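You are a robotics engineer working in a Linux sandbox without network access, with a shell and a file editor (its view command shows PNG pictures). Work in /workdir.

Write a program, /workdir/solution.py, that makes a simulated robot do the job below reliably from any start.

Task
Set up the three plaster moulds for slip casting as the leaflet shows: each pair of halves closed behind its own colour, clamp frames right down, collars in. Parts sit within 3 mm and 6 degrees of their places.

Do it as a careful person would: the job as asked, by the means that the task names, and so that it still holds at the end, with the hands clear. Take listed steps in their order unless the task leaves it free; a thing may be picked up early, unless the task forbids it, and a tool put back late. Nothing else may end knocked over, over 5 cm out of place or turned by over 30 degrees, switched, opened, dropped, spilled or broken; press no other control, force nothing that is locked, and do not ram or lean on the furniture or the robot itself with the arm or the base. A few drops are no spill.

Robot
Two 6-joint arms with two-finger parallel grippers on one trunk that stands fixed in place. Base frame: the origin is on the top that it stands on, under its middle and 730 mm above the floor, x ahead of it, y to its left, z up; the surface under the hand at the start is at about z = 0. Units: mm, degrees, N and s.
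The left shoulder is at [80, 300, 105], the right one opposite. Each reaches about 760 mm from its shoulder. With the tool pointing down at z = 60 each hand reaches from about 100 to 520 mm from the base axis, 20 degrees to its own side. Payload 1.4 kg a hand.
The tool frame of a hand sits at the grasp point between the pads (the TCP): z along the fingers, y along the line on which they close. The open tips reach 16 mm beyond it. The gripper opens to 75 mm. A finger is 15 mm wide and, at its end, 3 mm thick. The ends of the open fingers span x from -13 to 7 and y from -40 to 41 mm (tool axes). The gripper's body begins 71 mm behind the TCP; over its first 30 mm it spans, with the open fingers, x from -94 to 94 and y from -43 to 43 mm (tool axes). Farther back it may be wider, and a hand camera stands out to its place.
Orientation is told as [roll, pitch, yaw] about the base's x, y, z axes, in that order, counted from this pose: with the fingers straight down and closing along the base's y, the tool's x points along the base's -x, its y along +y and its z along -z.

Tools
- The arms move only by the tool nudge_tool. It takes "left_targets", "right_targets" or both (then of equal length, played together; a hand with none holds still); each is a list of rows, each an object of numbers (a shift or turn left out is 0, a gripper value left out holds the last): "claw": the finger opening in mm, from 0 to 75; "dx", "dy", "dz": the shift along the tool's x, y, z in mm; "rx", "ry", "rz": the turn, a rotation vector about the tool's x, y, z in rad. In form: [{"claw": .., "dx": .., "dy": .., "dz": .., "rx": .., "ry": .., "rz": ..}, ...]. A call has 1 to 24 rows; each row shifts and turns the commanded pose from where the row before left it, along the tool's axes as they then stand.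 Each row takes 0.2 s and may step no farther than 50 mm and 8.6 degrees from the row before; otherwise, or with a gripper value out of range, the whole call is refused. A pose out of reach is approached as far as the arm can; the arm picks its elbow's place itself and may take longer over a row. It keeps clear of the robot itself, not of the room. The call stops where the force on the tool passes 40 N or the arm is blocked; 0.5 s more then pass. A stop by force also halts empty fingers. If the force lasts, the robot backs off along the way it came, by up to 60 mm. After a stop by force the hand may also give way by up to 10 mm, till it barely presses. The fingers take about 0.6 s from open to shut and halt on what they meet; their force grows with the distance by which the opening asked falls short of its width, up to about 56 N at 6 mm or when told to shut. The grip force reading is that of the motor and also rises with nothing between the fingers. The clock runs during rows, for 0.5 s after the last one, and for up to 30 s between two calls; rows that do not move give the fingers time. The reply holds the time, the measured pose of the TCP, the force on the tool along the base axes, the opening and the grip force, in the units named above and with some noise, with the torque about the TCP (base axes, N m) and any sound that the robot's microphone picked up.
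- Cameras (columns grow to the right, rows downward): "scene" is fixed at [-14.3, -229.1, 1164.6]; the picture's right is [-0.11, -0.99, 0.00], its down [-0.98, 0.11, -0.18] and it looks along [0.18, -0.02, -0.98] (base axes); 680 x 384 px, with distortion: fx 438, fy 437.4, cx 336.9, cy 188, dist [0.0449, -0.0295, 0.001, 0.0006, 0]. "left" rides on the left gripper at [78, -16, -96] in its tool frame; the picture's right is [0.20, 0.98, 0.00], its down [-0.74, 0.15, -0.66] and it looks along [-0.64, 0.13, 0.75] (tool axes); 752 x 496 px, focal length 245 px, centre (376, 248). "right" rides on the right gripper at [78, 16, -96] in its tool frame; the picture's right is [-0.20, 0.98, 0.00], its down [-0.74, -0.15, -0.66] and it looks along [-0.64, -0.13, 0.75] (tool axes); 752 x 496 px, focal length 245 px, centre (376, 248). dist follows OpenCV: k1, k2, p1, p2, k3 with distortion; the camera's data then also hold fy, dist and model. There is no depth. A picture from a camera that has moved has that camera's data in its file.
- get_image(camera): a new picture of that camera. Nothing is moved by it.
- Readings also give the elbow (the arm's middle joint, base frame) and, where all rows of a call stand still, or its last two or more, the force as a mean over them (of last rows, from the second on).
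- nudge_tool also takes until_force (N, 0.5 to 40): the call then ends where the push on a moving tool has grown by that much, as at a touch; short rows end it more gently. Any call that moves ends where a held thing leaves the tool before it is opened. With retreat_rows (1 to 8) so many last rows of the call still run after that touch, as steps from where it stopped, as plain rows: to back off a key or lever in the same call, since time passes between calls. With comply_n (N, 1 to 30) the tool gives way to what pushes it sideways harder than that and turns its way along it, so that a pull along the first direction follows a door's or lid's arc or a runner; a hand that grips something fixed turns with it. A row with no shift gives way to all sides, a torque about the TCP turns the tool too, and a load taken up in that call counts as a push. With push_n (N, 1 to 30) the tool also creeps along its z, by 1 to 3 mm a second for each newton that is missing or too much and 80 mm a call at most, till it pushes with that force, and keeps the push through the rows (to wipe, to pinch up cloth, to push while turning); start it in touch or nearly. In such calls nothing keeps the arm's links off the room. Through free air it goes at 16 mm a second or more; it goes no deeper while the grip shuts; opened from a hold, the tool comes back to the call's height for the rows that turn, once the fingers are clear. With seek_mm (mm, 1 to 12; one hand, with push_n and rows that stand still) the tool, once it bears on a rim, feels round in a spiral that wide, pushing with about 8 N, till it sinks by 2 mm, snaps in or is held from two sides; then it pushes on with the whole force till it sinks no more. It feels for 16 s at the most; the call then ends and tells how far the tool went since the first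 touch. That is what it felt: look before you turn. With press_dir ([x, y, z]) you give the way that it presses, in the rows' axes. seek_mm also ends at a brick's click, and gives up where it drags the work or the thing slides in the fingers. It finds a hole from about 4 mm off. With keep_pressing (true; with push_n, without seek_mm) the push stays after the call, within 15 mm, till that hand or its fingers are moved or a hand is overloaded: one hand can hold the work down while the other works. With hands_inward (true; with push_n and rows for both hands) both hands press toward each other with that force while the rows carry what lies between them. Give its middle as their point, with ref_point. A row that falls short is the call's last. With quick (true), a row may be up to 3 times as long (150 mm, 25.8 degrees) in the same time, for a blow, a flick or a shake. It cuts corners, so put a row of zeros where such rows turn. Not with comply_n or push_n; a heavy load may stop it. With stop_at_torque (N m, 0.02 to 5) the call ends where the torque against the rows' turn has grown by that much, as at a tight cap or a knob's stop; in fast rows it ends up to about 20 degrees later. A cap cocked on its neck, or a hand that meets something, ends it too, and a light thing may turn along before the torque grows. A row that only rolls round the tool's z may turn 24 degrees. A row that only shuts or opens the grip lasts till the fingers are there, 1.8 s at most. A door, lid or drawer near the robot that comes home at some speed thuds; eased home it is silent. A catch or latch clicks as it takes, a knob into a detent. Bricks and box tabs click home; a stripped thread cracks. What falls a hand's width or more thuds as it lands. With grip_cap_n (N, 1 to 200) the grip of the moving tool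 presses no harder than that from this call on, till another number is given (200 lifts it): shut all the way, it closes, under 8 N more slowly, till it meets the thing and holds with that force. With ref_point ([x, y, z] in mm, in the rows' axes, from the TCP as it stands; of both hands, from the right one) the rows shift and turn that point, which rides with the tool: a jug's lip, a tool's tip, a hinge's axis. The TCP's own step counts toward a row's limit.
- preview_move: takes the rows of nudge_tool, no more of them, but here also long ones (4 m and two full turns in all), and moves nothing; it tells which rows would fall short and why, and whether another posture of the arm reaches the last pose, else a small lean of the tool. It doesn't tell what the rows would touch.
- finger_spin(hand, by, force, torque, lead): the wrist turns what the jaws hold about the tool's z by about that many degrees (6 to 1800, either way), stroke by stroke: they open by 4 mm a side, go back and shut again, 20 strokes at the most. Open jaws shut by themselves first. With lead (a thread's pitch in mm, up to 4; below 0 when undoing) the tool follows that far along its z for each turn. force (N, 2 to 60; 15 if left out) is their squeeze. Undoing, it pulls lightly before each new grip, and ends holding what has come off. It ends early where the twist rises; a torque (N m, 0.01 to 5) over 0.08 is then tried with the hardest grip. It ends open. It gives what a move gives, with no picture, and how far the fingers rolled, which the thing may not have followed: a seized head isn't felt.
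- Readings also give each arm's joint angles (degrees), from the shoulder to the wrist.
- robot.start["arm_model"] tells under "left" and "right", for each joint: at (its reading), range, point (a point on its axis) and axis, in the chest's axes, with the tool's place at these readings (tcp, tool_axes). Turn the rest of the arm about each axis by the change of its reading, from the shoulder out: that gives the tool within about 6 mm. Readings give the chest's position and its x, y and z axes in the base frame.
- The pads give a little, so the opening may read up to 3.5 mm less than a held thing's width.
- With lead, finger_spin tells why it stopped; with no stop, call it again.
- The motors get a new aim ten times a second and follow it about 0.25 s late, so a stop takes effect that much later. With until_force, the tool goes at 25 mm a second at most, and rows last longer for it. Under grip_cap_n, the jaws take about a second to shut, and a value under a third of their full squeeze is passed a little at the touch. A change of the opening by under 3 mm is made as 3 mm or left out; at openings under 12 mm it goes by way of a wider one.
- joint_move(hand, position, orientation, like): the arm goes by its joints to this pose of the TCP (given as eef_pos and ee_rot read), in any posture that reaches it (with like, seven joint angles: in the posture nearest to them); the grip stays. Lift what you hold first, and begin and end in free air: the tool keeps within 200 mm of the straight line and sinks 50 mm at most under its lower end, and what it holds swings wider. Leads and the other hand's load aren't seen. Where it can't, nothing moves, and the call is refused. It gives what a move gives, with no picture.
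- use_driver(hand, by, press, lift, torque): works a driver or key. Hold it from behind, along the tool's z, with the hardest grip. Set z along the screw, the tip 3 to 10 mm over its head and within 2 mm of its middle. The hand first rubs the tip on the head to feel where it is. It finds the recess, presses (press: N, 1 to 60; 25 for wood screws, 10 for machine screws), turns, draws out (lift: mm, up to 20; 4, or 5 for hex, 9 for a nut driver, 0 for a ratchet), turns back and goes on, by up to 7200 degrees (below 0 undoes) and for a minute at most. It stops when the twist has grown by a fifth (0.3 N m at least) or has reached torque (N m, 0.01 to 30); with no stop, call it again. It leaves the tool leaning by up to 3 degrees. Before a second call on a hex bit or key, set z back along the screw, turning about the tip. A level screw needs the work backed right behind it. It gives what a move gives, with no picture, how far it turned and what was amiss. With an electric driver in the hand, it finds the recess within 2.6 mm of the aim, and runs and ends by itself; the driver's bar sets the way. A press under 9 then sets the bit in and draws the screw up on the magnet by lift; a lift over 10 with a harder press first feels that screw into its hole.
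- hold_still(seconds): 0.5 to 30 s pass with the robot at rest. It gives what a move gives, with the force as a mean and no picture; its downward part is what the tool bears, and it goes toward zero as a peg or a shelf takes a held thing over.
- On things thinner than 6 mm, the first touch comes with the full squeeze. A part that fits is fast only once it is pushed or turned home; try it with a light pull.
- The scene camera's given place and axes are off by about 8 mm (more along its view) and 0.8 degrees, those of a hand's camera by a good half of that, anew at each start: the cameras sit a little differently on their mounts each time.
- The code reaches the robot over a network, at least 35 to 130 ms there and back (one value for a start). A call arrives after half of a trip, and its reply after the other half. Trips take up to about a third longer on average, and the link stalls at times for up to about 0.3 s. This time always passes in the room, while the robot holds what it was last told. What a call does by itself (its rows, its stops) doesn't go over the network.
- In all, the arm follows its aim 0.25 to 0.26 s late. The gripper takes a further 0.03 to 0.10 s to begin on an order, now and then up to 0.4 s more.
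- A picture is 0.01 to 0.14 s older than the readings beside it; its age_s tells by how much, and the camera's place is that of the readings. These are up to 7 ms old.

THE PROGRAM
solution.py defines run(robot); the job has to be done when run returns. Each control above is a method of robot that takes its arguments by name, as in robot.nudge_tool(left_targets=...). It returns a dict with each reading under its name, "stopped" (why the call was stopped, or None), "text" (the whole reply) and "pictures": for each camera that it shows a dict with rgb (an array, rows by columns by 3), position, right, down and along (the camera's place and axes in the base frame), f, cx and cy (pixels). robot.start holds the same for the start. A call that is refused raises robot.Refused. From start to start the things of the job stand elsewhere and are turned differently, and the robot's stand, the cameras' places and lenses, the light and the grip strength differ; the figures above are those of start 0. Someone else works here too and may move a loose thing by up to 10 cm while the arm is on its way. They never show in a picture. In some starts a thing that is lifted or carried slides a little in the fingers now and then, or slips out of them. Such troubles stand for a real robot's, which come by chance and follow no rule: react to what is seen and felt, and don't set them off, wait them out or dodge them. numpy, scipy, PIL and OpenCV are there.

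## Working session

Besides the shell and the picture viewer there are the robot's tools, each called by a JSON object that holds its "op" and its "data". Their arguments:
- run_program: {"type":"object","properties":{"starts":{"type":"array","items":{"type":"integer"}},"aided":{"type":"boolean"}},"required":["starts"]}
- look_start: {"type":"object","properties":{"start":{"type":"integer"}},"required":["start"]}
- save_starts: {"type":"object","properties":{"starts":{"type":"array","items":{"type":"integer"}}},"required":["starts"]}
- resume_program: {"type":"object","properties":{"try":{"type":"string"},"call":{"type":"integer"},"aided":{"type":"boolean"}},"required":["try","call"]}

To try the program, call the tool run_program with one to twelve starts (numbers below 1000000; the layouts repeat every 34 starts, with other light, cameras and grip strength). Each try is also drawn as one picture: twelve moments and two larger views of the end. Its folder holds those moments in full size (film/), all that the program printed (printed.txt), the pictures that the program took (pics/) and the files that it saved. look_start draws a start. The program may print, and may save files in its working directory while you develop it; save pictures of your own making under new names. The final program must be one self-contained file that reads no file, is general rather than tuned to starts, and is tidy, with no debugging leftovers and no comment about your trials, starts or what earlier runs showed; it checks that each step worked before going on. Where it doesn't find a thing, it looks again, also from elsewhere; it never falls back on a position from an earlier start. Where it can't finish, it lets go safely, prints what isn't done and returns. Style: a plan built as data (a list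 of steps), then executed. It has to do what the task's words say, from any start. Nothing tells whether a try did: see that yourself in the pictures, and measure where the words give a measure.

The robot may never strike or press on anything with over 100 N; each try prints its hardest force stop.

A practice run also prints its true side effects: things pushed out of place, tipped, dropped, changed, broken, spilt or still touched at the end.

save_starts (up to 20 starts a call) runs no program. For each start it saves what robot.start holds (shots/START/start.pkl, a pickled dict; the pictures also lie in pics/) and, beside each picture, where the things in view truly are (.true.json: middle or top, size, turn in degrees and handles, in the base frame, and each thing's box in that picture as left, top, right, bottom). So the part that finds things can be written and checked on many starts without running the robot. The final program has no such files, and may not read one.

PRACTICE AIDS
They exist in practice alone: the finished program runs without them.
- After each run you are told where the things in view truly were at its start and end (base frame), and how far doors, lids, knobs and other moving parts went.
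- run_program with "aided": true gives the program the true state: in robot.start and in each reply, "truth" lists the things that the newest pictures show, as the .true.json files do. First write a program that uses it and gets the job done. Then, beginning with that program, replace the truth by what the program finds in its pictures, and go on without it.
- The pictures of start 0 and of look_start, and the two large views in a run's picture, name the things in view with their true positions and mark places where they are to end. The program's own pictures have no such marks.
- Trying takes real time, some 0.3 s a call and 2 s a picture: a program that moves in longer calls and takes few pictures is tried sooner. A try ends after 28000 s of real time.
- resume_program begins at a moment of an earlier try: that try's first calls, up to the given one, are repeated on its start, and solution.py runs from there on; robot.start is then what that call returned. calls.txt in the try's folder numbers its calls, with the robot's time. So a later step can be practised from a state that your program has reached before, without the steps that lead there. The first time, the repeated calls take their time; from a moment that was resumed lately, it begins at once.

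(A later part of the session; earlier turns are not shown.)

```bash
cd /workdir; cat src/a_math.py src/b_shapes.py src/d_arm.py
```

```text
"""Sets up three plaster moulds on the casting bed, in the leaflet's order.

The hand cameras find every part by fitting its known shape to the edges in their
pictures. The same fits tell where the hands truly are, so each grasp and each
placement is steered by sight and checked by sight afterwards.
Units are mm and radians; a pose is a 4 x 4 matrix.
"""
import contextlib
import functools
import itertools
import math
from dataclasses import dataclass, field, replace

import cv2
import numpy as np
from scipy.spatial import ConvexHull
from scipy.spatial.transform import Rotation

DEG = math.pi / 180
X, Y, Z = np.eye(3)
TOOL_DOWN = np.diag([-1.0, 1.0, -1.0])
HANDS = ("left", "right")


# ---------------------------------------------------------------- poses

def norm(v):
    return float(np.linalg.norm(v))


def unit(v):
    v = np.asarray(v, float)
    return v / np.maximum(np.linalg.norm(v, axis=-1, keepdims=True), 1e-12)


def skew(v):
    return np.array([[0, -v[2], v[1]], [v[2], 0, -v[0]], [-v[1], v[0], 0.0]])


def rot(vector):
    return cv2.Rodrigues(np.asarray(vector, float))[0]


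def rotvec(matrix):
    v = np.array([matrix[2, 1] - matrix[1, 2], matrix[0, 2] - matrix[2, 0], matrix[1, 0] - matrix[0, 1]]) / 2
    sine, cosine = math.sqrt(v @ v), (matrix[0, 0] + matrix[1, 1] + matrix[2, 2] - 1) / 2
    if cosine < -0.99:
        return Rotation.from_matrix(matrix[:3, :3]).as_rotvec()
    return v * (math.atan2(sine, cosine) / sine) if sine > 1e-12 else v


def pose(place=(0, 0, 0), turn=None):
    matrix = np.eye(4)
    matrix[:3, 3] = place
    if turn is not None:
        matrix[:3, :3] = turn
    return matrix


def inv(matrix):
    return pose(-matrix[:3, :3].T @ matrix[:3, 3], matrix[:3, :3].T)


def apply(matrix, points):
    return np.asarray(points, float) @ matrix[:3, :3].T + matrix[:3, 3]


def shifted(matrix, by):
    return pose(matrix[:3, 3] + by, matrix[:3, :3])


def stepped(matrix, step):
    """The pose shifted by step[:3] and turned about its own origin by step[3:], in the outer axes."""
    return pose(matrix[:3, 3] + step[:3], rot(step[3:]) @ matrix[:3, :3])


def offset(start, end):
    """The step that leads from one pose to another."""
    return np.r_[end[:3, 3] - start[:3, 3], rotvec(end[:3, :3] @ start[:3, :3].T)]


def lever(arm):
    """Maps a step about one point to the same step about the point that lies `arm` from it."""
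    matrix = np.eye(6)
    matrix[:3, 3:] = -skew(arm)
    return matrix


def angle(a, b):
    return math.acos(max(-1.0, min(1.0, float(unit(a) @ unit(b)))))


def aligning(a, b):
    """The least turn that takes direction a to direction b."""
    return rot(unit(np.cross(a, b)) * angle(a, b))


# ---------------------------------------------------------------- shapes

HEIGHTS = {"red": 46, "blue": 70, "green": 58}
PITCH = 105
POCKETS = {"red": -PITCH, "blue": 0, "green": PITCH}
BOARD, FLOOR, FOOT, SHOULDER, SPIGOT = 9, 12, 17.8, 22.6, 9.1


def box(x, y, z):
    return np.array(list(itertools.product(x, y, z)), float)


def drum(levels, sides=12):
    """Corners of a round body, given as (radius, height) pairs."""
    turns = np.arange(sides) * 2 * math.pi / sides
    return np.array([(r * math.cos(t), r * math.sin(t), z) for r, z in levels for t in turns])


def hull(corners):
    """The planes (outward normal, offset) of a convex body."""
    return np.unique(np.round(ConvexHull(corners).equations, 4) + 0.0, axis=0)


class Shape:
    """A rigid thing: convex solids that hide and collide, and points along the edges that show."""

    def __init__(self, name, colour=None, sides=1, spacing=2.5):
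        self.name, self.colour, self.spacing, self.parts = name, colour, spacing, [self]
        self.ups, self.tumbles = [Z], []      # the axes that may point up: as it is laid down, and after a fall
        self.twins = np.array([pose(turn=rot(Z * 2 * math.pi * i / sides)) for i in range(sides)])
        self.corners, self.planes, self.rows, self.patches, self.barrels = [], [], [], [], []

    def solid(self, corners):
        self.corners.append(np.asarray(corners, float))
        self.planes.append(hull(corners))

    def line(self, a, b, face, other, weight=1.0):
        """An edge between two faces with the given outward normals."""
        a, b = np.asarray(a, float), np.asarray(b, float)
        count = max(2, round(norm(b - a) / self.spacing))
        for t in (np.arange(count) + 0.8) / (count + 0.6):
            self.rows.append(np.r_[a + t * (b - a), unit(b - a), unit(face), unit(other), weight])

    def loop(self, corners, face, others=None, weight=1.0):
        for i, a in enumerate(corners):
            self.line(a, corners[(i + 1) % len(corners)], face, face if others is None else others[i], weight)

    def square(self, x, y, z, face, outward=1, weight=1.0):
        """A level rectangle whose edges lead on to upright faces."""
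        corners = [(x[0], y[0], z), (x[1], y[0], z), (x[1], y[1], z), (x[0], y[1], z)]
        self.loop(corners, face, [outward * n for n in (-Y, X, Y, -X)], weight)

    def arc(self, radius, z, face, wall, span=(0, 2 * math.pi), weight=1.0):
        """A level arc; its wall's normal is given as (outward, upward)."""
        count = max(4, round(radius * (span[1] - span[0]) / self.spacing))
        for t in span[0] + (np.arange(count) + 0.5) / count * (span[1] - span[0]):
            out = np.array([math.cos(t), math.sin(t), 0])
            self.rows.append(np.r_[radius * out + z * Z, np.cross(Z, out), face,
                                   unit(wall[0] * out + wall[1] * Z), weight])

    def patch(self, colour, centre, u, v):
        """A rectangle of one colour that faces along u x v."""
        centre, u, v = (np.asarray(a, float) for a in (centre, u, v))
        face = unit(np.cross(u, v))
        corners = np.array([centre - u - v, centre + u - v, centre + u + v, centre - u + v])
        self.patches.append((colour, corners, face))
        self.loop(corners, face, weight=2.5)

    def finish(self):
        rows = np.array(self.rows).reshape(-1, 13)
        self.points, self.tangents, self.faces, self.others = (rows[:, i:i + 3] for i in (0, 3, 6, 9))
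        self.weights = rows[:, 12]
        self.outline = np.vstack(self.corners)
        self.centre = (self.outline.min(0) + self.outline.max(0)) / 2
        self.radius = float(np.linalg.norm(self.outline - self.centre, axis=1).max())
        return self

    def up(self, place):
        """The axis that points up once the thing has come to rest from a pose."""
        axes = np.vstack(np.array(self.ups + self.tumbles) @ self.twins[:, :3, :3])
        return axes[(axes @ place[2, :3]).argmax()]


def half_shape(colour):
    """Origin under the middle of the parting face; x points out of that face."""
    s = Shape(f"{colour} half", "white", 1)
    height = HEIGHTS[colour]
    step, bevel, top, neck = height - SHOULDER, height - 3.4, 23.25, 10.5
    s.solid(box((-28, 0), (-28, 28), (0, step)))
    s.solid(np.vstack([box((-25, 0), (-25, 25), (step, bevel)), box((-top, 0), (-top, top), (height,))]))
    for half, z, face, hollow in ((28, 0, -Z, 15), (28, step, Z, None), (top, height, Z, neck)):
        s.line((-half, -half, z), (-half, half, z), face, -X)
        for side in (-1, 1):
            s.line((-half, side * half, z), (0, side * half, z), face, side * Y)
            if hollow:
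                s.line((0, side * hollow, z), (0, side * half, z), face, X)
    s.line((-25, -25, bevel), (-25, 25, bevel), Z, -X, weight=-1)
    for side in (-1, 1):
        s.line((-25, side * 25, bevel), (0, side * 25, bevel), Z, side * Y, weight=-1)
        for half, z in ((28, (0, step)), (25, (step, bevel))):
            s.line((-half, side * half, z[0]), (-half, side * half, z[1]), -X, side * Y)
            s.line((0, side * half, z[0]), (0, side * half, z[1]), X, side * Y)
        s.line((0, side * neck, height - 16), (0, side * neck, height), X, -side * Y)
    s.arc(neck, height, Z, (-1, 0), (math.pi / 2, 3 * math.pi / 2))
    s.patch(colour, (-18.2, 0, height), 3.1 * X, 17.9 * Y)
    s.patch(colour, (-28, 0, step - 5.3), 3.2 * Z, 22 * Y)
    s.ups, s.tumbles = [Z, X, -X], [Y, -Y, -Z]
    return s.finish()


def pair_shape(colour):
    """Two halves, closed; it has the left one's axes."""
    s, half, mirror = Shape(f"{colour} pair", "white"), HALF_SHAPES[colour], np.diag([-1.0, -1.0, 1.0])
    for corners in half.corners:
        s.solid(np.vstack([corners, corners @ mirror]))
    for turn in (np.eye(3), mirror):
        s.rows += [np.r_[(row[:12].reshape(4, 3) @ turn).ravel(), row[12]] for row in half.rows if row[0] < 0]
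        s.patches += [(colour, corners @ turn, face @ turn) for _, corners, face in half.patches]
    s.parts = [half, half]
    return s.finish()


def foot_shape():
    s = Shape("foot", "white", 4)
    s.solid(box((-28, 28), (-28, 28), (0, FOOT)))
    s.solid(drum([(15, FOOT), (13, 23)]))
    s.square((-28, 28), (-28, 28), FOOT, Z)
    s.square((-28, 28), (-28, 28), 0, -Z)
    for x, y in itertools.product((-1, 1), (-1, 1)):
        s.line((28 * x, 28 * y, 0), (28 * x, 28 * y, FOOT), x * X, y * Y)
    s.arc(13, 23, Z, (5, 2))
    s.arc(15, FOOT, Z, (5, 2))
    s.tumbles = [X, -Z]
    return s.finish()


def frame_shape():
    s = Shape("frame", "orange", 4)
    inner = 25.75
    for side in (-1, 1):
        s.solid(box((side * inner, side * 29), (-29, 29), (0, 16)))
        s.solid(box((-29, 29), (side * inner, side * 29), (0, 16)))
    for z, face in ((0, -Z), (16, Z)):
        s.square((-29, 29), (-29, 29), z, face)
        s.square((-inner, inner), (-inner, inner), z, face, -1)
    for x, y in itertools.product((-1, 1), (-1, 1)):
        s.line((29 * x, 29 * y, 0), (29 * x, 29 * y, 16), x * X, y * Y)
    s.tumbles = [X]
    return s.finish()


def collar_shape():
    s = Shape("collar", "dark", 24)
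    s.solid(drum([(21, SPIGOT), (21, 26)], 20))
    s.solid(drum([(9.5, 0), (9.5, SPIGOT)]))
    s.arc(21, 26, Z, (1, 0))
    s.arc(16.8, 26, Z, (-1, 0.6))
    s.arc(21, SPIGOT, -Z, (1, 0))
    s.arc(9.5, 0, -Z, (1, -3))
    s.barrels.append((21, SPIGOT, 26))
    s.ups, s.tumbles = [Z, unit((SPIGOT, 0, 12))], [X, -Z]
    return s.finish()


def bed_shape():
    """Origin under the middle pocket; x runs from the red pocket to the green one, the marks lie toward -y."""
    s = Shape("bed", "wood", 1, 4.0)
    front, back = -48, 42
    s.solid(box((-160, 160), (front, back), (0, FLOOR)))
    for side, edge in ((-1, front), (1, back)):
        s.solid(box((-160, 160), (side * 29, edge), (FLOOR, 18)))
        s.solid(box((side * 29, side * (PITCH - 29)), (-29, 29), (FLOOR, 18)))
        s.solid(box((side * (PITCH + 29), side * 160), (-29, 29), (FLOOR, 18)))
    s.square((-160, 160), (front, back), 18, Z)
    s.square((-160, 160), (front, back), 0, -Z)
    for colour, x in POCKETS.items():
        s.square((x - 29, x + 29), (-29, 29), 18, Z, -1)
        s.square((x - 29, x + 29), (-29, 29), FLOOR, Z, -1, weight=0.3)
        s.patch(colour, (x, -38.7, 18), 22 * X, 5.5 * Y)
    return s.finish()


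def board_shape():
    s = Shape("board", "brown", 2, 10.0)
    s.solid(box((-165, 165), (-400, 400), (0, BOARD)))
    s.square((-165, 165), (-400, 400), BOARD, Z)
    s.square((-165, 165), (-400, 400), 0, -Z)
    return s.finish()


def leaflet_shape():
    """Origin under the middle of its lower edge; it leans back along x."""
    s = Shape("leaflet", "white", 1, 10.0)
    corners = np.array([(0, -210, 0), (0, 210, 0), (146, 210, 272), (146, -210, 272)], float)
    s.solid(np.vstack([corners, corners[2:] * (1, 1, 0)]))
    s.loop(corners, unit((-272, 0, 146)))
    return s.finish()


def finger_shape(hand, opening):
    """The fingers' edges that stand out against the scene in the hand's own camera (tool axes)."""
    s = Shape("fingers", spacing=2.0)
    s.corners.append(box((0,), (0,), (0,)))
    lines = [((7.2, 25.2, -54.5), (7.3, 7.55, -12.7)), ((7.3, 7.55, -12.7), (7.3, 2.7, 14.2)),
             ((4, 0.2, 14.8), (-5, -0.4, 14.0)), ((-5, -0.4, 14.0), (-45, 2.0, -30.7))]
    heel = [((-30, 24.9, -62.7), (7.3, 25.1, -62.6)), ((7.3, 25.1, -62.6), (7.2, 25.2, -54.8))]
    for side in (-1, 1):
        for ends in lines + (heel if (side > 0) == (hand == "right") else []):
            s.line(*((x, side * (y + opening / 2), z) for x, y, z in ends), X - Z, X - Z)
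    return s.finish()


def gripper_solids(opening):
    """Convex pieces of the fingers and of the gripper's body (tool axes)."""
    sections = [(16, -6, 2.6), (-12.7, -30, 7.6), (-36, -50, 17.5), (-55, -75, 25.3), (-64, -92, 25.3),
                (-80, -92, 25.3)]
    solids = []
    for side in (-1, 1):
        for pair in zip(sections, sections[1:]):
            solids.append(np.vstack([box((back, 7.4), (side * opening / 2, side * (opening / 2 + thick)), (z,))
                                     for z, back, thick in pair]))
    return solids + [box((-85, 8), (-46, 46), (-106, -70))]


FOOT_SHAPE, FRAME_SHAPE, COLLAR_SHAPE, BED_SHAPE = foot_shape(), frame_shape(), collar_shape(), bed_shape()
HALF_SHAPES = {colour: half_shape(colour) for colour in POCKETS}
PAIR_SHAPES = {colour: pair_shape(colour) for colour in POCKETS}
BOARD_SHAPE, LEAFLET_SHAPE = board_shape(), leaflet_shape()


# ---------------------------------------------------------------- the arms

JOINTS = [0, 1, 3, 4, 5, 6]
ZERO = np.array([0, 0, 0, 0, 90, 0]) * DEG
LEAST_REVERSAL = np.array([0.1, 0.15, 0.15, 0.1, 0.12, 0.3]) * DEG
SHYNESS = np.array([0, 0, 0, 0.08, 0.12, 0.08]) * DEG     # a wrist joint that turns back had better fall short


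def turns(axis, angles):
    """Rotation matrices about one of the base axes, for an array of angles."""
    c, s = np.cos(angles), np.sin(angles)
    i, j = (axis + 1) % 3, (axis + 2) % 3
    matrices = np.zeros(np.shape(angles) + (3, 3))
    matrices[..., axis, axis] = 1
    matrices[..., i, i], matrices[..., j, j], matrices[..., j, i], matrices[..., i, j] = c, c, s, -s
    return matrices


class Linkage:
    """An arm's geometry. Its joints: swing, shoulder, elbow, wrist pitch, wrist tilt and roll."""

    def __init__(self, model, chest):
        points, axes = np.array(model["point"])[JOINTS] + chest, np.array(model["axis"])[JOINTS]
        tool = np.array(model["tool_axes"]).T
        mirror = np.sign(axes[0, 2])
        self.signs = np.array([mirror, 1, 1, 1, mirror, mirror])
        q = self.joints(model["at"])
        self.limits = np.sort((np.array(model["range"])[JOINTS].T * DEG - ZERO) * self.signs, axis=0)
        self.base = points[0] * (1, 1, 0)
        flat = (points - self.base) @ turns(2, q[0])
        self.shoulder = flat[1] * (1, 0, 1)
        pitches = turns(1, np.cumsum(q[1:4]))
        self.links = [(flat[i + 2] - flat[i + 1]) @ pitches[i] * keep
                      for i, keep in enumerate([(0, 0, 1), (1, 0, 1), (0, 0, 1)])]
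        wrist = self.base + turns(2, q[0]) @ (self.shoulder + sum(p @ link for p, link in zip(pitches, self.links)))
        self.tip = (np.array(model["tcp"]) + chest - wrist) @ tool * (1, 0, 1)

    def joints(self, reading):
        return (np.array(reading)[JOINTS] * DEG - ZERO) * self.signs

    def chain(self, q):
        """The shoulder, elbow and two wrist points, and the tool's pose; q may hold many postures."""
        swing = turns(2, q[..., 0])
        points = [self.base + swing @ self.shoulder]
        for i, link in enumerate(self.links):
            frame = swing @ turns(1, q[..., 1:i + 2].sum(-1))
            points.append(points[-1] + frame @ link)
        tool = np.zeros(q.shape[:-1] + (4, 4))
        tool[..., :3, :3] = frame @ turns(0, q[..., 4]) @ turns(2, q[..., 5])
        tool[..., :3, 3], tool[..., 3, 3] = points[-1] + tool[..., :3, :3] @ self.tip, 1
        return np.stack(points, -2), tool

    def tool(self, q):
        return self.chain(q)[1]

    def jacobian(self, q):
        """The tool's step for a turn of each joint."""
        points, tool = self.chain(q)
        swing = turns(2, q[0])
        axes = np.array([Z, swing[:, 1], swing[:, 1], swing[:, 1], swing @ turns(1, q[1:4].sum())[:, 0], tool[:3, 2]])
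        return np.vstack([np.cross(axes, tool[:3, 3] - np.vstack([self.base, points, points[-1]])).T, axes.T])

    def solve(self, tool):
        """The posture for a pose of the tool (or many); not a number where it is too far."""
        turn = tool[..., :3, :3]
        wrist = tool[..., :3, 3] - turn @ self.tip - self.base
        swing = np.arctan2(wrist[..., 1], wrist[..., 0])
        rest = turns(2, -swing) @ turn
        pitch = np.arctan2(rest[..., 0, 2], rest[..., 2, 2]) % (2 * math.pi)
        upper, fore, last = (norm(link) for link in self.links)
        out = np.hypot(wrist[..., 0], wrist[..., 1]) - last * np.sin(pitch) - self.shoulder[0]
        up = wrist[..., 2] - last * np.cos(pitch) - self.shoulder[2]
        with np.errstate(invalid="ignore"):
            bend = np.arccos((out ** 2 + up ** 2 - upper ** 2 - fore ** 2) / (2 * upper * fore))
        shoulder = np.arctan2(out, up) - np.arctan2(fore * np.sin(bend), upper + fore * np.cos(bend))
        elbow = bend - math.atan2(self.links[1][0], self.links[1][2])
        return np.stack([swing, shoulder, elbow, pitch - shoulder - elbow, np.arcsin(-rest[..., 1, 2].clip(-1, 1)),
                         np.arctan2(rest[..., 1, 0], rest[..., 1, 1])], -1)

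    def room(self, q):
        """How far a posture stays from the ends of the joints; below zero where it can't be taken."""
        return np.nan_to_num(np.minimum(q - self.limits[0], self.limits[1] - q).min(-1), nan=-1.0)


def as_rows(tools):
    return [dict(zip(("dx", "dy", "dz", "rx", "ry", "rz"), map(float, offset(np.eye(4), inv(a) @ b))))
            for a, b in zip(tools, tools[1:])]


class Arm:
    """Drives one arm by postures, and makes up for the friction that leaves each joint short of its aim."""

    def __init__(self, robot, hand):
        self.robot, self.hand = robot, hand
        self.linkage = Linkage(robot.start["arm_model"][hand], np.array(robot.start["chest position"]))
        self.q = self.linkage.joints(robot.start[f"{hand}_joint angles"])
        self.lash, self.heading, self.play = np.zeros(6), np.zeros(6), np.full(6, 0.1 * DEG)
        self.read(robot.start)
        self.aim, self.shunned = self.q.copy(), []
        self.friction = np.array([0.27, 0.97, 0.84, 0.56, 0.62, 0.52]) * DEG
        self.doubt = np.diag(np.repeat([0.6, 0.08], 6) * DEG) ** 2
        picture = Picture(robot.start["pictures"][hand])
        self.mount = find_mount(picture, hand, self.opening, inv(self.linkage.tool(self.q)) @ picture.camera)

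    def read(self, reply):
        self.opening, self.force, place, rpy, angles = (reply[f"{self.hand}_{name}"] for name in (
            "grip_width", "contact_force", "eef_pos", "ee_rot", "joint angles"))
        tool = pose(place, Rotation.from_euler("xyz", rpy, degrees=True).as_matrix() @ TOOL_DOWN)
        q = self.linkage.joints(angles)
        weights = np.array([1, 1, 1, 1 / DEG, 1 / DEG, 1 / DEG]) ** 2
        slopes = self.linkage.jacobian(q)
        q += np.linalg.solve(slopes.T * weights @ slopes + np.eye(6) / DEG ** 2,
                             slopes.T * weights @ offset(self.linkage.tool(q), tool))
        self.reach(q)

    def reach(self, q):
        """Notes a new posture, and on which side of its play it leaves each joint."""
        self.lash, self.q = np.clip(self.lash + (q - self.q) / self.play, -1, 1), q

    @property
    def link(self):
        """The posture of the links, which trail their motors by the play."""
        return self.q - self.play * self.lash

    def burden(self, q):
        """By how much each joint's friction is scaled in a posture: the shoulder's grows with the reach."""
        reach = norm((self.linkage.chain(q)[0][-1] - self.linkage.base)[:2])
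        return np.array([1, max(0.35, reach / 330), 1, 1, 1, 1])

    def rows(self, path, stride):
        """The rows that lead the links through the postures; the slack is taken up before the first leg.

        Without any postures, the rows ease off, so that the arm presses on nothing.
        """
        aims, q = [self.aim], self.link
        if not path:
            aims, self.heading = list(np.linspace(self.aim, self.within(self.q), 3)), np.zeros(6)
        for goal in path:
            turning = (goal - q) * self.heading < 0
            moves = np.abs(goal - q) > np.where(turning, LEAST_REVERSAL, 0.03 * DEG)
            self.heading = np.where(moves, np.sign(goal - q), self.heading)
            lead = self.friction * self.burden(goal) + self.play - SHYNESS * turning
            lead = np.where(moves, lead * self.heading, aims[-1] - q)
            goal = np.where(moves, goal, q)
            if len(aims) == 1 and 0.4 * DEG < np.abs(q + lead - aims[-1]).max() < 4 * DEG:
                aims.append(self.within(q + 0.15 * (aims[-1] - q) + 0.85 * lead))
            start, end = aims[-1], self.within(goal + lead)
            count = 1
            while True:
                leg = np.linspace(start, end, count + 1)
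                tools = self.linkage.tool(leg)
                steps = np.array([offset(a, b) for a, b in zip(tools, tools[1:])])
                excess = max(np.linalg.norm(steps[:, :3], axis=1).max() / stride,
                             np.linalg.norm(steps[:, 3:], axis=1).max() / (8.3 * DEG))
                if excess <= 1:
                    break
                count = max(count + 1, math.ceil(count * excess))
            aims.extend(leg[1:])
            q = goal
        self.aim = aims[-1].copy()
        return as_rows(self.linkage.tool(np.array(aims)))

    def preview(self, path, claw=None):
        """What the robot says of a path of postures, without moving."""
        knots, count = [self.aim, *path], 24 // len(path)
        legs = [np.linspace(a, b, count, endpoint=False) for a, b in zip(knots, knots[1:])]
        rows = as_rows(self.linkage.tool(np.vstack([*legs, path[-1]])))
        if claw is not None:
            rows[0]["claw"] = float(claw)
        text = self.robot.preview_move(**{f"{self.hand}_targets": rows})["text"]
        if "short" in text: log("preview", text[:300])  #DEV
        return text

    def within(self, q):
        return np.clip(q, self.linkage.limits[0] + 1.5 * DEG, self.linkage.limits[1] - 1.5 * DEG)

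    def learn(self, before, settled, free):
        """After a move in free air, mends the idea of the aim and of the friction by how far each joint trails."""
        travel, linkage, burden = np.abs(self.q - before), self.linkage, self.burden(self.q)
        carry = np.eye(12)
        carry[:6, :6] = np.linalg.solve(linkage.jacobian(self.q), lever(
            linkage.tool(self.q)[:3, 3] - linkage.tool(before)[:3, 3]) @ linkage.jacobian(before))
        self.doubt = carry @ self.doubt @ carry.T + np.diag(np.repeat([1, 0.02], 6)) * DEG ** 2 * (
            0.001 + 0.015 * travel.sum())
        for joint, heading in enumerate(self.heading if free else ()):
            behind, band = self.aim[joint] - self.q[joint], self.friction[joint] * burden[joint]
            if travel[joint] < 0.25 * DEG or self.lash[joint] * heading <= 0:
                heading = np.sign(behind)
                if abs(behind) < band:
                    continue
            slope, surprise = np.kron([1, heading * burden[joint]], np.eye(6)[joint]), behind - heading * band
            noise = (0.1 * DEG + min(0.1 * DEG if settled else 0.3 * DEG, 0.02 * travel[joint])) ** 2
            self.doubt[joint, joint] += max(0, surprise ** 2 / 4 - noise - slope @ self.doubt @ slope)
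            gain = self.doubt @ slope / (slope @ self.doubt @ slope + noise)
            self.aim -= gain[:6] * surprise
            self.friction += gain[6:] * surprise
            self.doubt -= np.outer(gain, slope @ self.doubt)


def drive(paths, stride=45, claw=None, rest=0, free=True, **options):
    """Plays paths of postures, one for each arm given, at once; tells why the move was stopped, if it was."""
    before = {arm: arm.q for arm in paths}
    rows = {arm: arm.rows(path, stride) for arm, path in paths.items()}
    count = max(1, max(map(len, rows.values())) + rest)
    for own in rows.values():
        own.extend({} for _ in range(count - len(own)))
        if claw is not None:
            own[0]["claw"] = float(claw)
    robot = next(iter(paths)).robot
    for first in range(0, count, 24):
        targets = {f"{arm.hand}_targets": own[first:first + 24] for arm, own in rows.items()}
        try:
            reply = robot.nudge_tool(**targets, **options)
        except robot.Refused as refusal:
            reply = {**robot.hold_still(seconds=0.5), "stopped": f"refused ({refusal})"}
        stopped = reply["stopped"] or ("out of reach" if "out of reach" in reply["text"] else None)
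        if stopped:
            break
    for arm, path in paths.items():
        for passed in path[:-1]:
            arm.reach(passed)
        arm.read(reply)
        arm.behind = arm.aim - arm.q  #DEV
        if stopped:
            arm.aim, arm.heading = arm.q.copy(), np.zeros(6)
            arm.doubt[:6, :6] += np.eye(6) * (0.7 * DEG) ** 2
        arm.learn(before[arm], rest > 2, free and rest > 1 and not stopped and norm(arm.force) < 8)
    log_drive(paths, count, reply)  #DEV
    return stopped
```

```bash
cd /workdir; cat src/g_plan.py src/h_steps.py
```

```text
# ---------------------------------------------------------------- grips, obstacles and routes

BITE = np.array([0, 0, 10.0])     # the point between the fingertips that a grip is aimed by (tool axes)
SLACK = 15                        # how much wider than the thing the fingers open


def surface(solids, spacing):
    """Points that cover the surfaces of convex solids."""
    points = []
    for corners in solids:
        for a, b, c in corners[ConvexHull(corners).simplices]:
            count = math.ceil(2 * max(norm(a - b), norm(a - c), norm(b - c)) / spacing)
            i, j = np.triu_indices(count + 1)
            points.append(a + np.outer(i / count, b - a) + np.outer(1 - j / count, c - a))
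    points = np.vstack([*solids, *points])
    firsts = np.unique(np.round(points / spacing), axis=0, return_index=True)[1]
    return np.unique(np.vstack([*solids, points[firsts]]), axis=0)


@functools.cache
def hand_points(opening):
    """Points on the fingers, the gripper's body, its motor and its camera (tool axes)."""
    solids = gripper_solids(opening)
    body = [box((-88, 11), (-48, 48), (-106, -68)), box((8, 93), (-30, 30), (-125, -81)),
            drum([(36, -215), (36, -106)], 8) - 45 * X]
    return np.vstack([surface(solids[0:10:5], 5), surface(solids[1:5] + solids[6:10], 13), surface(body, 20)])


@functools.cache
def shape_points(shape):
    return surface(shape.corners, 9)


@dataclass(eq=False)
class Grip:
    pose: np.ndarray          # the tool in the thing's axes
    width: float
    cost: float
    askew: bool               # it will do to fetch a far thing, but not to fit it


def grip_at(point, lean, flip, width, cost=0.0, yaw=0, slant=0):
    """The fingers close along the thing's y, and the hand leans from its z toward its x; all that turned by the yaw."""
    turn = turns(2, yaw * DEG) @ turns(1, lean * DEG) @ TOOL_DOWN @ turns(2, flip * math.pi) @ turns(0, slant * DEG)
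    return Grip(pose(np.asarray(point, float) - turn @ BITE, turn), width, cost, slant != 0)


def half_grips(height):
    found, step = [], height - SHOULDER
    for lean, flip in itertools.product(range(-180, 180, 10), (0, 1)):
        if abs(lean) <= 50:
            found += [grip_at((x, 0, step - 8), lean, flip, 56, cost) for x, cost in ((-14, 0), (-19, 0.2))]
        if abs(lean) >= 40:
            found.append(grip_at((-14 + 3 * np.sign(lean), 0, step - 9), lean, flip, 56, 0.1))
        if 50 <= abs(lean) <= 60:
            found.append(grip_at((-12.5 + np.sign(lean), 0, height - 10), lean, flip, 50, 0.6))
        if abs(lean) in (0, 20, 70, 90, 110):
            found += [grip_at((-14 + 3 * np.sign(lean) * (abs(lean) > 40), 0, step - 8), lean, flip, 56,
                              3 + abs(slant) / 5, slant=slant) for slant in (-20, -10, 10, 20)]
    return found + [grip_at((-14, 22 * side, step - 9), lean * side, side < 0, 30, 2.0, yaw=90)
                    for side in (-1, 1) for lean in (42, 46, 50, 70, 90)]


@functools.cache
def grips(shape):
    top = shape.outline[:, 2].max()
    if shape in PAIR_SHAPES.values():
        return [grip_at((0, 0, top - 10), lean, flip, 50, yaw=90) for lean in range(-40, 41, 10) for flip in (0, 1)]
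    if shape in HALF_SHAPES.values():
        return half_grips(top)
    width, heights, middle = {FOOT_SHAPE: (56, (15, 18), 7), FRAME_SHAPE: (58, (9.5, 13), 8),
                              COLLAR_SHAPE: (42, (17, 20), 14)}[shape]
    upright = [grip_at((0, 0, height + abs(lean) / 12), lean, 0, width, cost)
               for lean in range(-40, 41, 10) for height, cost in zip(heights, (0, 0.8))]
    return upright + [grip_at((0, 0, heights[0] if abs(lean) < 60 else middle), lean, 0, width, 0.5)
                      for lean in (180, *(side * a for side in (-1, 1) for a in (45, 50, 70, 90, 110, 130, 135, 140, 160)))]


def overhang(grip, shape, below):
    """How far the fingers stand out over a half's parting face, below some height."""
    points = apply(grip.pose, hand_points(grip.width))
    return points[points[:, 2] < below, 0].max(initial=-99)


def raster(solids, step, heights):
    """Raises a height map to the tops of convex solids."""
    for corners in solids:
        planes = ConvexHull(corners).equations
        low = np.maximum((corners.min(0)[:2] - CORNER) // step, 0).astype(int)
        high = np.minimum((corners.max(0)[:2] - CORNER) // step + 2, heights.shape).astype(int)
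        if (high > low).all():
            cells = CORNER + step * (low + np.moveaxis(np.indices(high - low), 0, -1))
            slope = np.where(np.abs(planes[:, 2]) < 1e-4, 1e-4, planes[:, 2])
            levels = -(cells @ planes[:, :2].T + planes[:, 3] - 0.5) / slope
            top, bottom = levels[..., slope > 0].min(-1), levels[..., slope < 0].max(-1)
            patch = heights[low[0]:high[0], low[1]:high[1]]
            np.maximum(patch, np.where(top >= bottom, top, 0), out=patch)
    return heights


class Terrain:
    """Height maps of what the hand has to keep clear of, each with a wider margin than the one before."""
    STEP, MARGINS, COSTS = 2.0, (0, 2, 6, 12), (np.inf, 9.0, 3.0, 0.6, 0.0)
    TIGHT = 3.0                       # the highest of these costs that a grip is planned with

    def __init__(self, sight, without=(), resting_arm=None):
        def heights(solids):
            return raster(solids, self.STEP, np.zeros(EXTENT * int(CELL / self.STEP), np.float32))

        def placed(things):
            return [apply(thing.pose, corners) for thing in things for corners in thing.shape.corners]

        things = [thing for thing in sight.world.things if thing not in without and not thing.absent]
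        floors = [thing for thing in things if thing.shape in (BOARD_SHAPE, BED_SHAPE)]
        self.floor = heights(placed(floors) + [base_solids(arm.linkage)[1] for arm in sight.world.arms])
        self.parts = heights(placed(set(things) - set(floors) - {sight.leaflet}))
        fixed = placed([sight.leaflet]) + TRUNK + [base_solids(arm.linkage)[0] for arm in sight.world.arms]
        if resting_arm:
            fixed += robot_solids(resting_arm.linkage, resting_arm.q)
            fixed.append(apply(sight.world.tool(resting_arm), box((-95, 95), (-65, 65), (-130, 16))))
        fixed = grown(heights(fixed), 4)
        cloth = cv2.resize(sight.cloth, self.floor.shape[::-1], interpolation=cv2.INTER_NEAREST)
        self.maps = []
        for margin in self.MARGINS:
            solid = np.maximum(grown(np.maximum(self.parts, fixed), margin // 2), grown(cloth, min(6, 2 * margin - 12)))
            self.maps.append(np.maximum(grown(self.floor, 1) + 0.5 + margin / 8, solid + margin * (solid > 0)))
        self.wide = grown(self.maps[1], 18)

    def at(self, heights, points):
        cells = np.clip((points[..., :2] - CORNER) / self.STEP + 0.5, 0, np.array(heights.shape) - 1).astype(int)
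        return heights[cells[..., 0], cells[..., 1]]

    def cost(self, tools, points):
        """For each pose of the tool, the cost of how near the points (tool axes) come to anything."""
        there = points @ tools[:, :3, :3].transpose(0, 2, 1) + tools[:, None, :3, 3]
        return np.take(self.COSTS, sum((there[..., 2] > self.at(heights, there)).all(1) for heights in self.maps))

    def spares_arm(self, linkage, postures):
        """Whether the forearm stays clear in each posture."""
        points = linkage.chain(postures)[0]
        there = np.linspace(points[:, 1], points[:, 2], 7, axis=1)
        return (there[..., 2] - 38 > self.at(self.wide, there)).all(1)


def grown(heights, cells):
    return cv2.dilate(heights, disc(cells)) if cells >= 0 else cv2.erode(heights, disc(-cells))


def upward(tools):
    """The way that comes nearest to straight up and still runs along the pads."""
    closing = tools[..., :3, 1]
    return unit(Z - closing * closing[..., 2:])


def raised(tools, by):
    higher = tools.copy()
    higher[..., :3, 3] += upward(tools) * by
    return higher


HAND_BOUNDS = np.vstack([box((-92, -45, 7), (-63, 63), (-72, 16)), box((100,), (-25, 0, 25), (-85,))])


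def crowding(arm, tools):
    """The cost of poses that come close to either arm's stand, or to poses that did not work out."""
    x, y, z = np.moveaxis(HAND_BOUNDS @ tools[:, :3, :3].transpose(0, 2, 1) + tools[:, None, :3, 3]
                          - arm.linkage.base, -1, 0)
    cost = 4.0 * ((np.hypot(x, y) < 75) & (z < 170) | (np.abs(x) < 50) & (np.abs(y) < 115) & (z < 65)).any(1)
    cost += 4.0 * (np.hypot(x, y + 2 * arm.linkage.base[1]) < 110).any(1)
    for tool, penalty in arm.shunned:
        alike = (tools[:, :3, :3] * tool[:3, :3]).sum((1, 2)) > 1 + 2 * math.cos(13 * DEG)
        cost += np.where(alike & (np.linalg.norm(tools[:, :3, 3] - tool[:3, 3], axis=1) < 15), penalty, 0)
    return cost


def reach_cost(world, arm, tools, rise):
    """How awkward it is for an arm to take these poses and to rise from them."""
    offsets, _, stand = world.errors[arm.hand][:3]
    back = pose(arm.linkage.base) @ inv(stepped(pose(arm.linkage.base), stand))
    low, high = (arm.linkage.solve(back @ t) - offsets for t in (tools, raised(tools, rise)))
    room = np.minimum(arm.linkage.room(low), arm.linkage.room(high) + 2 * DEG) / DEG
    with np.errstate(invalid="ignore"):
        cost = (1 + tools[..., 2, 2]) * 5 + np.maximum(0, 12 - room) / 6 + np.maximum(0, 2 - low[..., 2] / (20 * DEG))
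        return np.where(room > 4, cost + crowding(arm, tools), np.inf)


@dataclass
class Move:
    """One pick and the placement that follows it."""
    arm: Arm
    grip: Grip
    twin: np.ndarray          # which of the thing's like sides the grip is counted from
    goal: np.ndarray          # where the thing ends, counted from that side
    final: bool
    cost: float


class Router:
    """Finds the cheapest chain of grips that takes a thing to a goal, setting it down on the way if need be."""
    RELAY = 4.0

    def __init__(self, sight, thing):
        self.sight, self.world, self.thing, self.shape = sight, sight.world, thing, thing.shape
        self.terrain, self.grips = Terrain(sight, [thing]), grips(thing.shape)
        self.twins = thing.shape.twins[::2 if len(thing.shape.twins) > 4 else 1]
        self.sides = self.twins[:, None] @ np.array([grip.pose for grip in self.grips])
        self.rise = 30 + self.shape.radius / 2
        points = apply(thing.pose, shape_points(thing.shape))
        sunk = np.clip((self.terrain.at(self.terrain.floor, points) - points[:, 2]).max() - 0.5, 0, 8)
        self.first = self.costs(shifted(thing.pose, sunk * Z), self.terrain)
        self.stops = None

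    def reach(self, places, open_=True):
        """Costs by place, arm, side and grip, as far as the arms' reach goes."""
        tools = places[:, None, None] @ self.sides
        own = np.array([grip.cost for grip in self.grips])
        costs = np.full((len(places), 2) + self.sides.shape[:2], np.inf)
        for i, arm in enumerate(self.world.arms):
            near = (tools[..., 2, 2] < -0.45) & (np.linalg.norm(tools[..., :3, 3] - arm.linkage.base, axis=-1) < 640)
            costs[:, i][near & open_] = reach_cost(self.world, arm, tools[near & open_], self.rise)
        return costs + own / 2

    def costs(self, place, terrain):
        """Costs by arm, side and grip of holding the thing at a place."""
        costs = self.reach(place[None])[0]
        for g in np.flatnonzero(np.isfinite(costs).any((0, 1))):
            tools, points = place @ self.sides[:, g], hand_points(self.grips[g].width + SLACK)
            nearness = np.maximum(terrain.cost(tools, points), terrain.cost(raised(tools, 25), points))
            costs[:, :, g] += np.where(nearness > terrain.TIGHT, np.inf, nearness)
        for i, arm in enumerate(self.world.arms):
            open_ = np.isfinite(costs[i])
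            postures = np.nan_to_num(arm.linkage.solve(place @ self.sides[open_]))
            costs[i][open_] += np.where(terrain.spares_arm(arm.linkage, postures), 0, np.inf)
        return costs

    def lay_out_stops(self):
        """Poses in which the thing could be set down on free, level ground: as it lies now, or more upright."""
        terrain, shape = self.terrain, self.shape
        spots = np.column_stack([GRID[::7, ::7].reshape(-1, 2), np.zeros(GRID[::7, ::7].size // 2)])
        depth = on_board(self.sight.board.pose, spots)
        spots[:, 2] = BOARD * (depth > 0)
        taken = grown(np.maximum(terrain.floor, terrain.maps[1] - 2), int(shape.radius / 2) + 6)
        spots = spots[(terrain.at(taken, spots) < spots[:, 2] + 1.5) & (np.abs(depth) > shape.radius) & (depth > -130)
                      & (spots[:, 0] > 90)]
        now, stops, table = shape.up(self.thing.pose), [], []
        for up in (up for up in shape.ups + shape.tumbles if up[2] > now[2] + 0.1 or (self.twins[:, :3, :3] @ up @ now).max() > 0.96):
            for yaw in range(0, 360 // len(self.twins) if abs(up[2]) > 0.99 else 360, 20):
                place = resting(shape, up, yaw * DEG)
                lowest = [[(hand_points(grip.width) @ tool[2, :3]).min() + tool[2, 3] for grip, tool in zip(self.grips, side)]
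                          for side in place @ self.sides]
                stops.append(np.array([shifted(place, spot) for spot in spots]).reshape(-1, 4, 4))
                table.append(self.reach(stops[-1], np.array(lowest) > 0.8).min(2).reshape(-1, 2 * len(self.grips)))
        self.stops, self.table, self.checked = np.vstack(stops), np.vstack(table), {}
        self.detours = np.linalg.norm(self.stops[:, :2, 3] - self.thing.pose[:2, 3], axis=1) / 1000

    def route(self, goal, last):
        """The first move of the cheapest chain; last holds the costs of ending at the goal."""
        start, end = self.first.min(1).ravel(), last.min(1).ravel()
        if not (np.isfinite(start).any() and np.isfinite(end).any()):
            return None
        chain, cost = [int((start + end).argmin())], (start + end).min()
        if cost > start.min() + end.min() + self.RELAY:
            if self.stops is None:
                self.lay_out_stops()
            chain, cost = self.search(start, end)
        if not np.isfinite(cost):
            return None
        i, g = divmod(chain[0], len(self.grips))
        place, costs = (goal, last) if len(chain) == 1 else (self.stops[chain[1]], self.checked[chain[1]])
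        return Move(self.world.arms[i], self.grips[g], self.twins[self.first[i, :, g].argmin()],
                    place @ self.twins[costs[i, :, g].argmin()], len(chain) == 1, float(cost))

    def refuge(self, move, away=0):
        """The nearest good place, so far away at least, to set the thing down from a move's grip; or None."""
        self.lay_out_stops()
        i, g = self.world.arms.index(move.arm), self.grips.index(move.grip)
        estimates, best = self.table[:, i * len(self.grips) + g] + 3 * self.detours, (np.inf, None)
        estimates[self.detours < away / 1000] = np.inf
        for stop in np.argsort(estimates)[:40]:
            if estimates[stop] >= best[0]:
                break
            costs = self.costs(self.stops[stop], self.terrain)[i, :, g] + 3 * self.detours[stop]
            if costs.min() < best[0]:
                best = costs.min(), self.stops[stop] @ self.twins[costs.argmin()]
        return best[1]

    def removal(self):
        """A move that takes the thing out of the way; None if there is none."""
        move = self.route(self.thing.pose, np.zeros((2, 1, len(self.grips))))
        place = move and self.refuge(move, 70)
        return None if place is None else replace(move, goal=place, final=False)

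    def search(self, start, end):
        """The cheapest chain of grips and stops; a stop is checked for obstacles once a chain passes it."""
        while True:
            holds, rests = [start], []
            for _ in range(4 if len(self.stops) else 0):
                rests.append((holds[-1] + self.table).min(1) + self.detours + self.RELAY)
                holds.append((rests[-1][:, None] + self.table).min(0))
            totals = np.array(holds) + end
            count, grip = np.unravel_index(totals.argmin(), totals.shape)
            chain = [int(grip)]
            for level in reversed(range(count)):
                stop = int((rests[level] + self.table[:, chain[0]]).argmin())
                chain = [int((holds[level] + self.table[stop]).argmin()), stop] + chain
            fresh = set(chain[1::2]) - set(self.checked)
            if not fresh or not np.isfinite(totals.min()):
                return chain, totals.min()
            for stop in fresh:
                self.checked[stop] = self.costs(self.stops[stop], self.terrain)
                self.table[stop] = self.checked[stop].min(1).ravel()


def aloft(linkage, q, height, inward=1.0):
    """A posture like q, but with the hand at least so high; it leans outward as far as that needs."""
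    tool, swing = linkage.tool(q), turns(2, q[0])
    place = tool[:3, 3] + Z * max(0, height - tool[2, 3])
    out = (place - linkage.base) @ swing[:, 0]
    tries = [pose(place - swing[:, 0] * (out - min(out, max(170, out * inward)) + nearer),
                  rot(-swing[:, 1] * lean * DEG) @ tool[:3, :3])
             for nearer in (0, 40, 80, 130) for lean in (0, 5, 10, 15, 20, 25, 30, 40)]
    postures = linkage.solve(np.array(tries))
    return postures[np.argmax(linkage.room(postures) > 3 * DEG)]


def transits(world, terrain, arm, goal, points, lowest=0):
    """Paths to the goal posture that are safe for the points (tool axes); the low and clear ones come first."""
    linkage, error = arm.linkage, inv(arm.linkage.tool(arm.link)) @ world.tool(arm)
    ways, tight = itertools.product((1.0, 0.6), (0, 70, 95, 120, 145, 170, 200, 230, 270)), []
    for inward, height in sorted(ways, key=lambda way: way[1] < lowest):
        path = [aloft(linkage, q, height, inward) for q in (arm.link, goal) if height] + [goal]
        if inward < 1:
            path = [aloft(linkage, arm.link, height), *path[:-1], aloft(linkage, goal, height), goal]
        knots = [arm.link, *path]
        postures = np.vstack([np.linspace(a, b, 2 + int(np.abs(b - a).max() / (3 * DEG))) for a, b in zip(knots, knots[1:])])
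        if (linkage.room(postures) > 0).all() and terrain.spares_arm(linkage, postures).all():
            tools = linkage.tool(postures) @ error
            ends = np.minimum(*(np.linalg.norm(tools[:, :3, 3] - tools[i, :3, 3], axis=1) for i in (0, -1)))
            tools[:, 2, 3] -= np.clip(ends / 4 - 2, -2, 12)
            costs = terrain.cost(tools, points)
            cost = np.where(ends < 25, np.minimum(costs, 0.1 * np.isfinite(costs) + 2 * np.isinf(costs)), costs).max()
            if cost <= 0.1:
                yield path
            elif np.isfinite(cost):
                tight.append((cost, path))
    yield from (path for _, path in sorted(tight, key=lambda option: option[0]))


def lookout(linkage, swing, out, height, lean, roll):
    """A posture high over the table; swing and roll count toward the arm's own side."""
    side = np.sign(linkage.base[1])
    turn = turns(2, side * swing * DEG)
    q = linkage.solve(pose(linkage.base + turn @ (out, 0, height), turn @ turns(1, -lean * DEG) @ TOOL_DOWN))
    return np.r_[q[:5], side * roll * DEG]


def viewpoints(world, terrain, spot, count, arms):
    """Arms and postures from which a hand camera sees a spot well, each from another side."""
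    options = []
    for arm in arms:
        family = np.array([lookout(arm.linkage, swing, out, *level, roll) for swing, out, level, roll in itertools.product(
            range(-105, 106, 15), (170, 230, 290, 350, 410), ((200, 14), (160, 8), (160, 25)), range(-110, 111, 55))])
        family = family[arm.linkage.room(family) > 3 * DEG]
        tools = arm.linkage.tool(family + world.errors[arm.hand][0])
        rays = spot - (tools @ arm.mount)[:, :3, 3]
        own = (rays[:, None] @ tools[:, :3, :3])[:, 0]
        good = (np.abs(np.arctan2(-own[:, 0], own[:, 2]) - 21 * DEG) < 9 * DEG) & (np.abs(own[:, 1]) < 0.4 * own[:, 2])
        if good.any():
            good[good] = (terrain.cost(tools[good] - 15 * np.outer(np.eye(4)[2], np.eye(4)[3]), hand_points(75)) == 0) \
                & terrain.spares_arm(arm.linkage, family[good])
        options += [(arm, q, ray) for q, ray in zip(family[good], rays[good])]
    chosen = []
    while options and len(chosen) < count:
        options.sort(key=lambda o: norm(o[2]) - 250 * min([angle(o[2], c[2]) for c in chosen] + [0.7]))
        chosen.append(options.pop(0))
    return [(arm, q) for arm, q, _ in chosen]


# ---------------------------------------------------------------- the plan

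@dataclass(frozen=True)
class Step:
    """One part to be put in its place on the bed; without a part, a last look at a mould."""
    stage: str
    colour: str
    shape: Shape = None
    height: float = 0.0       # of its place over the bed's underside
    fits: str = ""            # the earlier stage that it is lined up with
    follows: float = 1.0      # how far it follows that part, rather than the bed
    turned: bool = False
    depth: float = 0.0        # how far it sinks into or over what takes it
    play: float = np.inf      # how far it can lie to the side in there
    slide: float = 0.0        # how far it is slid along the bed
    gap: float = 0.0          # and how much of that way is left for when the pair is closed

    @property
    def place(self):
        return pose((POCKETS[self.colour], 0, self.height), turns(2, math.pi * self.turned))

    def __str__(self):
        return f"{self.stage} of the {self.colour} mould"


def leaflet_steps():
    """The leaflet's steps in their order; within each, the three moulds may be served in any order."""
    base = FLOOR + FOOT
    return [
        [Step("foot", c, FOOT_SHAPE, FLOOR, depth=6, play=1) for c in POCKETS],
        [Step("left half", c, HALF_SHAPES[c], base, "foot", 0.5, slide=8, gap=0.9) for c in POCKETS],
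        [Step("right half", c, HALF_SHAPES[c], base, "left half", turned=True, slide=9, gap=2.4) for c in POCKETS],
        [Step("closed pair", c, PAIR_SHAPES[c], base, "foot", 0.5) for c in POCKETS],
        [Step("frame", c, FRAME_SHAPE, base + HEIGHTS[c] - SHOULDER, "closed pair", depth=SHOULDER, play=0.75)
         for c in POCKETS],
        [Step("collar", c, COLLAR_SHAPE, base + HEIGHTS[c] - SPIGOT, "closed pair", depth=SPIGOT, play=1)
         for c in POCKETS],
        [Step("check", c) for c in POCKETS],
    ]


def ending(router, step, goal, mould):
    """The costs of each way to hold the part as it goes into its place; mould holds the parts already there."""
    terrain = Terrain(router.sight, [router.thing, *mould])
    ways = (-step.gap, 0, 0), (-step.gap - step.slide, 0, step.depth)
    costs = np.maximum(*(router.costs(goal @ pose(way), terrain) for way in ways))
    top = step.shape.outline[:, 2].max()
    for g, grip in enumerate(router.grips):
        lean = angle(grip.pose[:3, 2], -Z)
        costs[:, :, g] += np.inf if lean > 41 * DEG or grip.askew else (lean / (25 * DEG)) ** 2
        if step.turned:
            beside, above = overhang(grip, step.shape, top - SHOULDER + 1), overhang(grip, step.shape, top)
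            costs[:, :, g] += np.inf if beside > -1.5 else 1.0 * (above > -1)
    return costs
```

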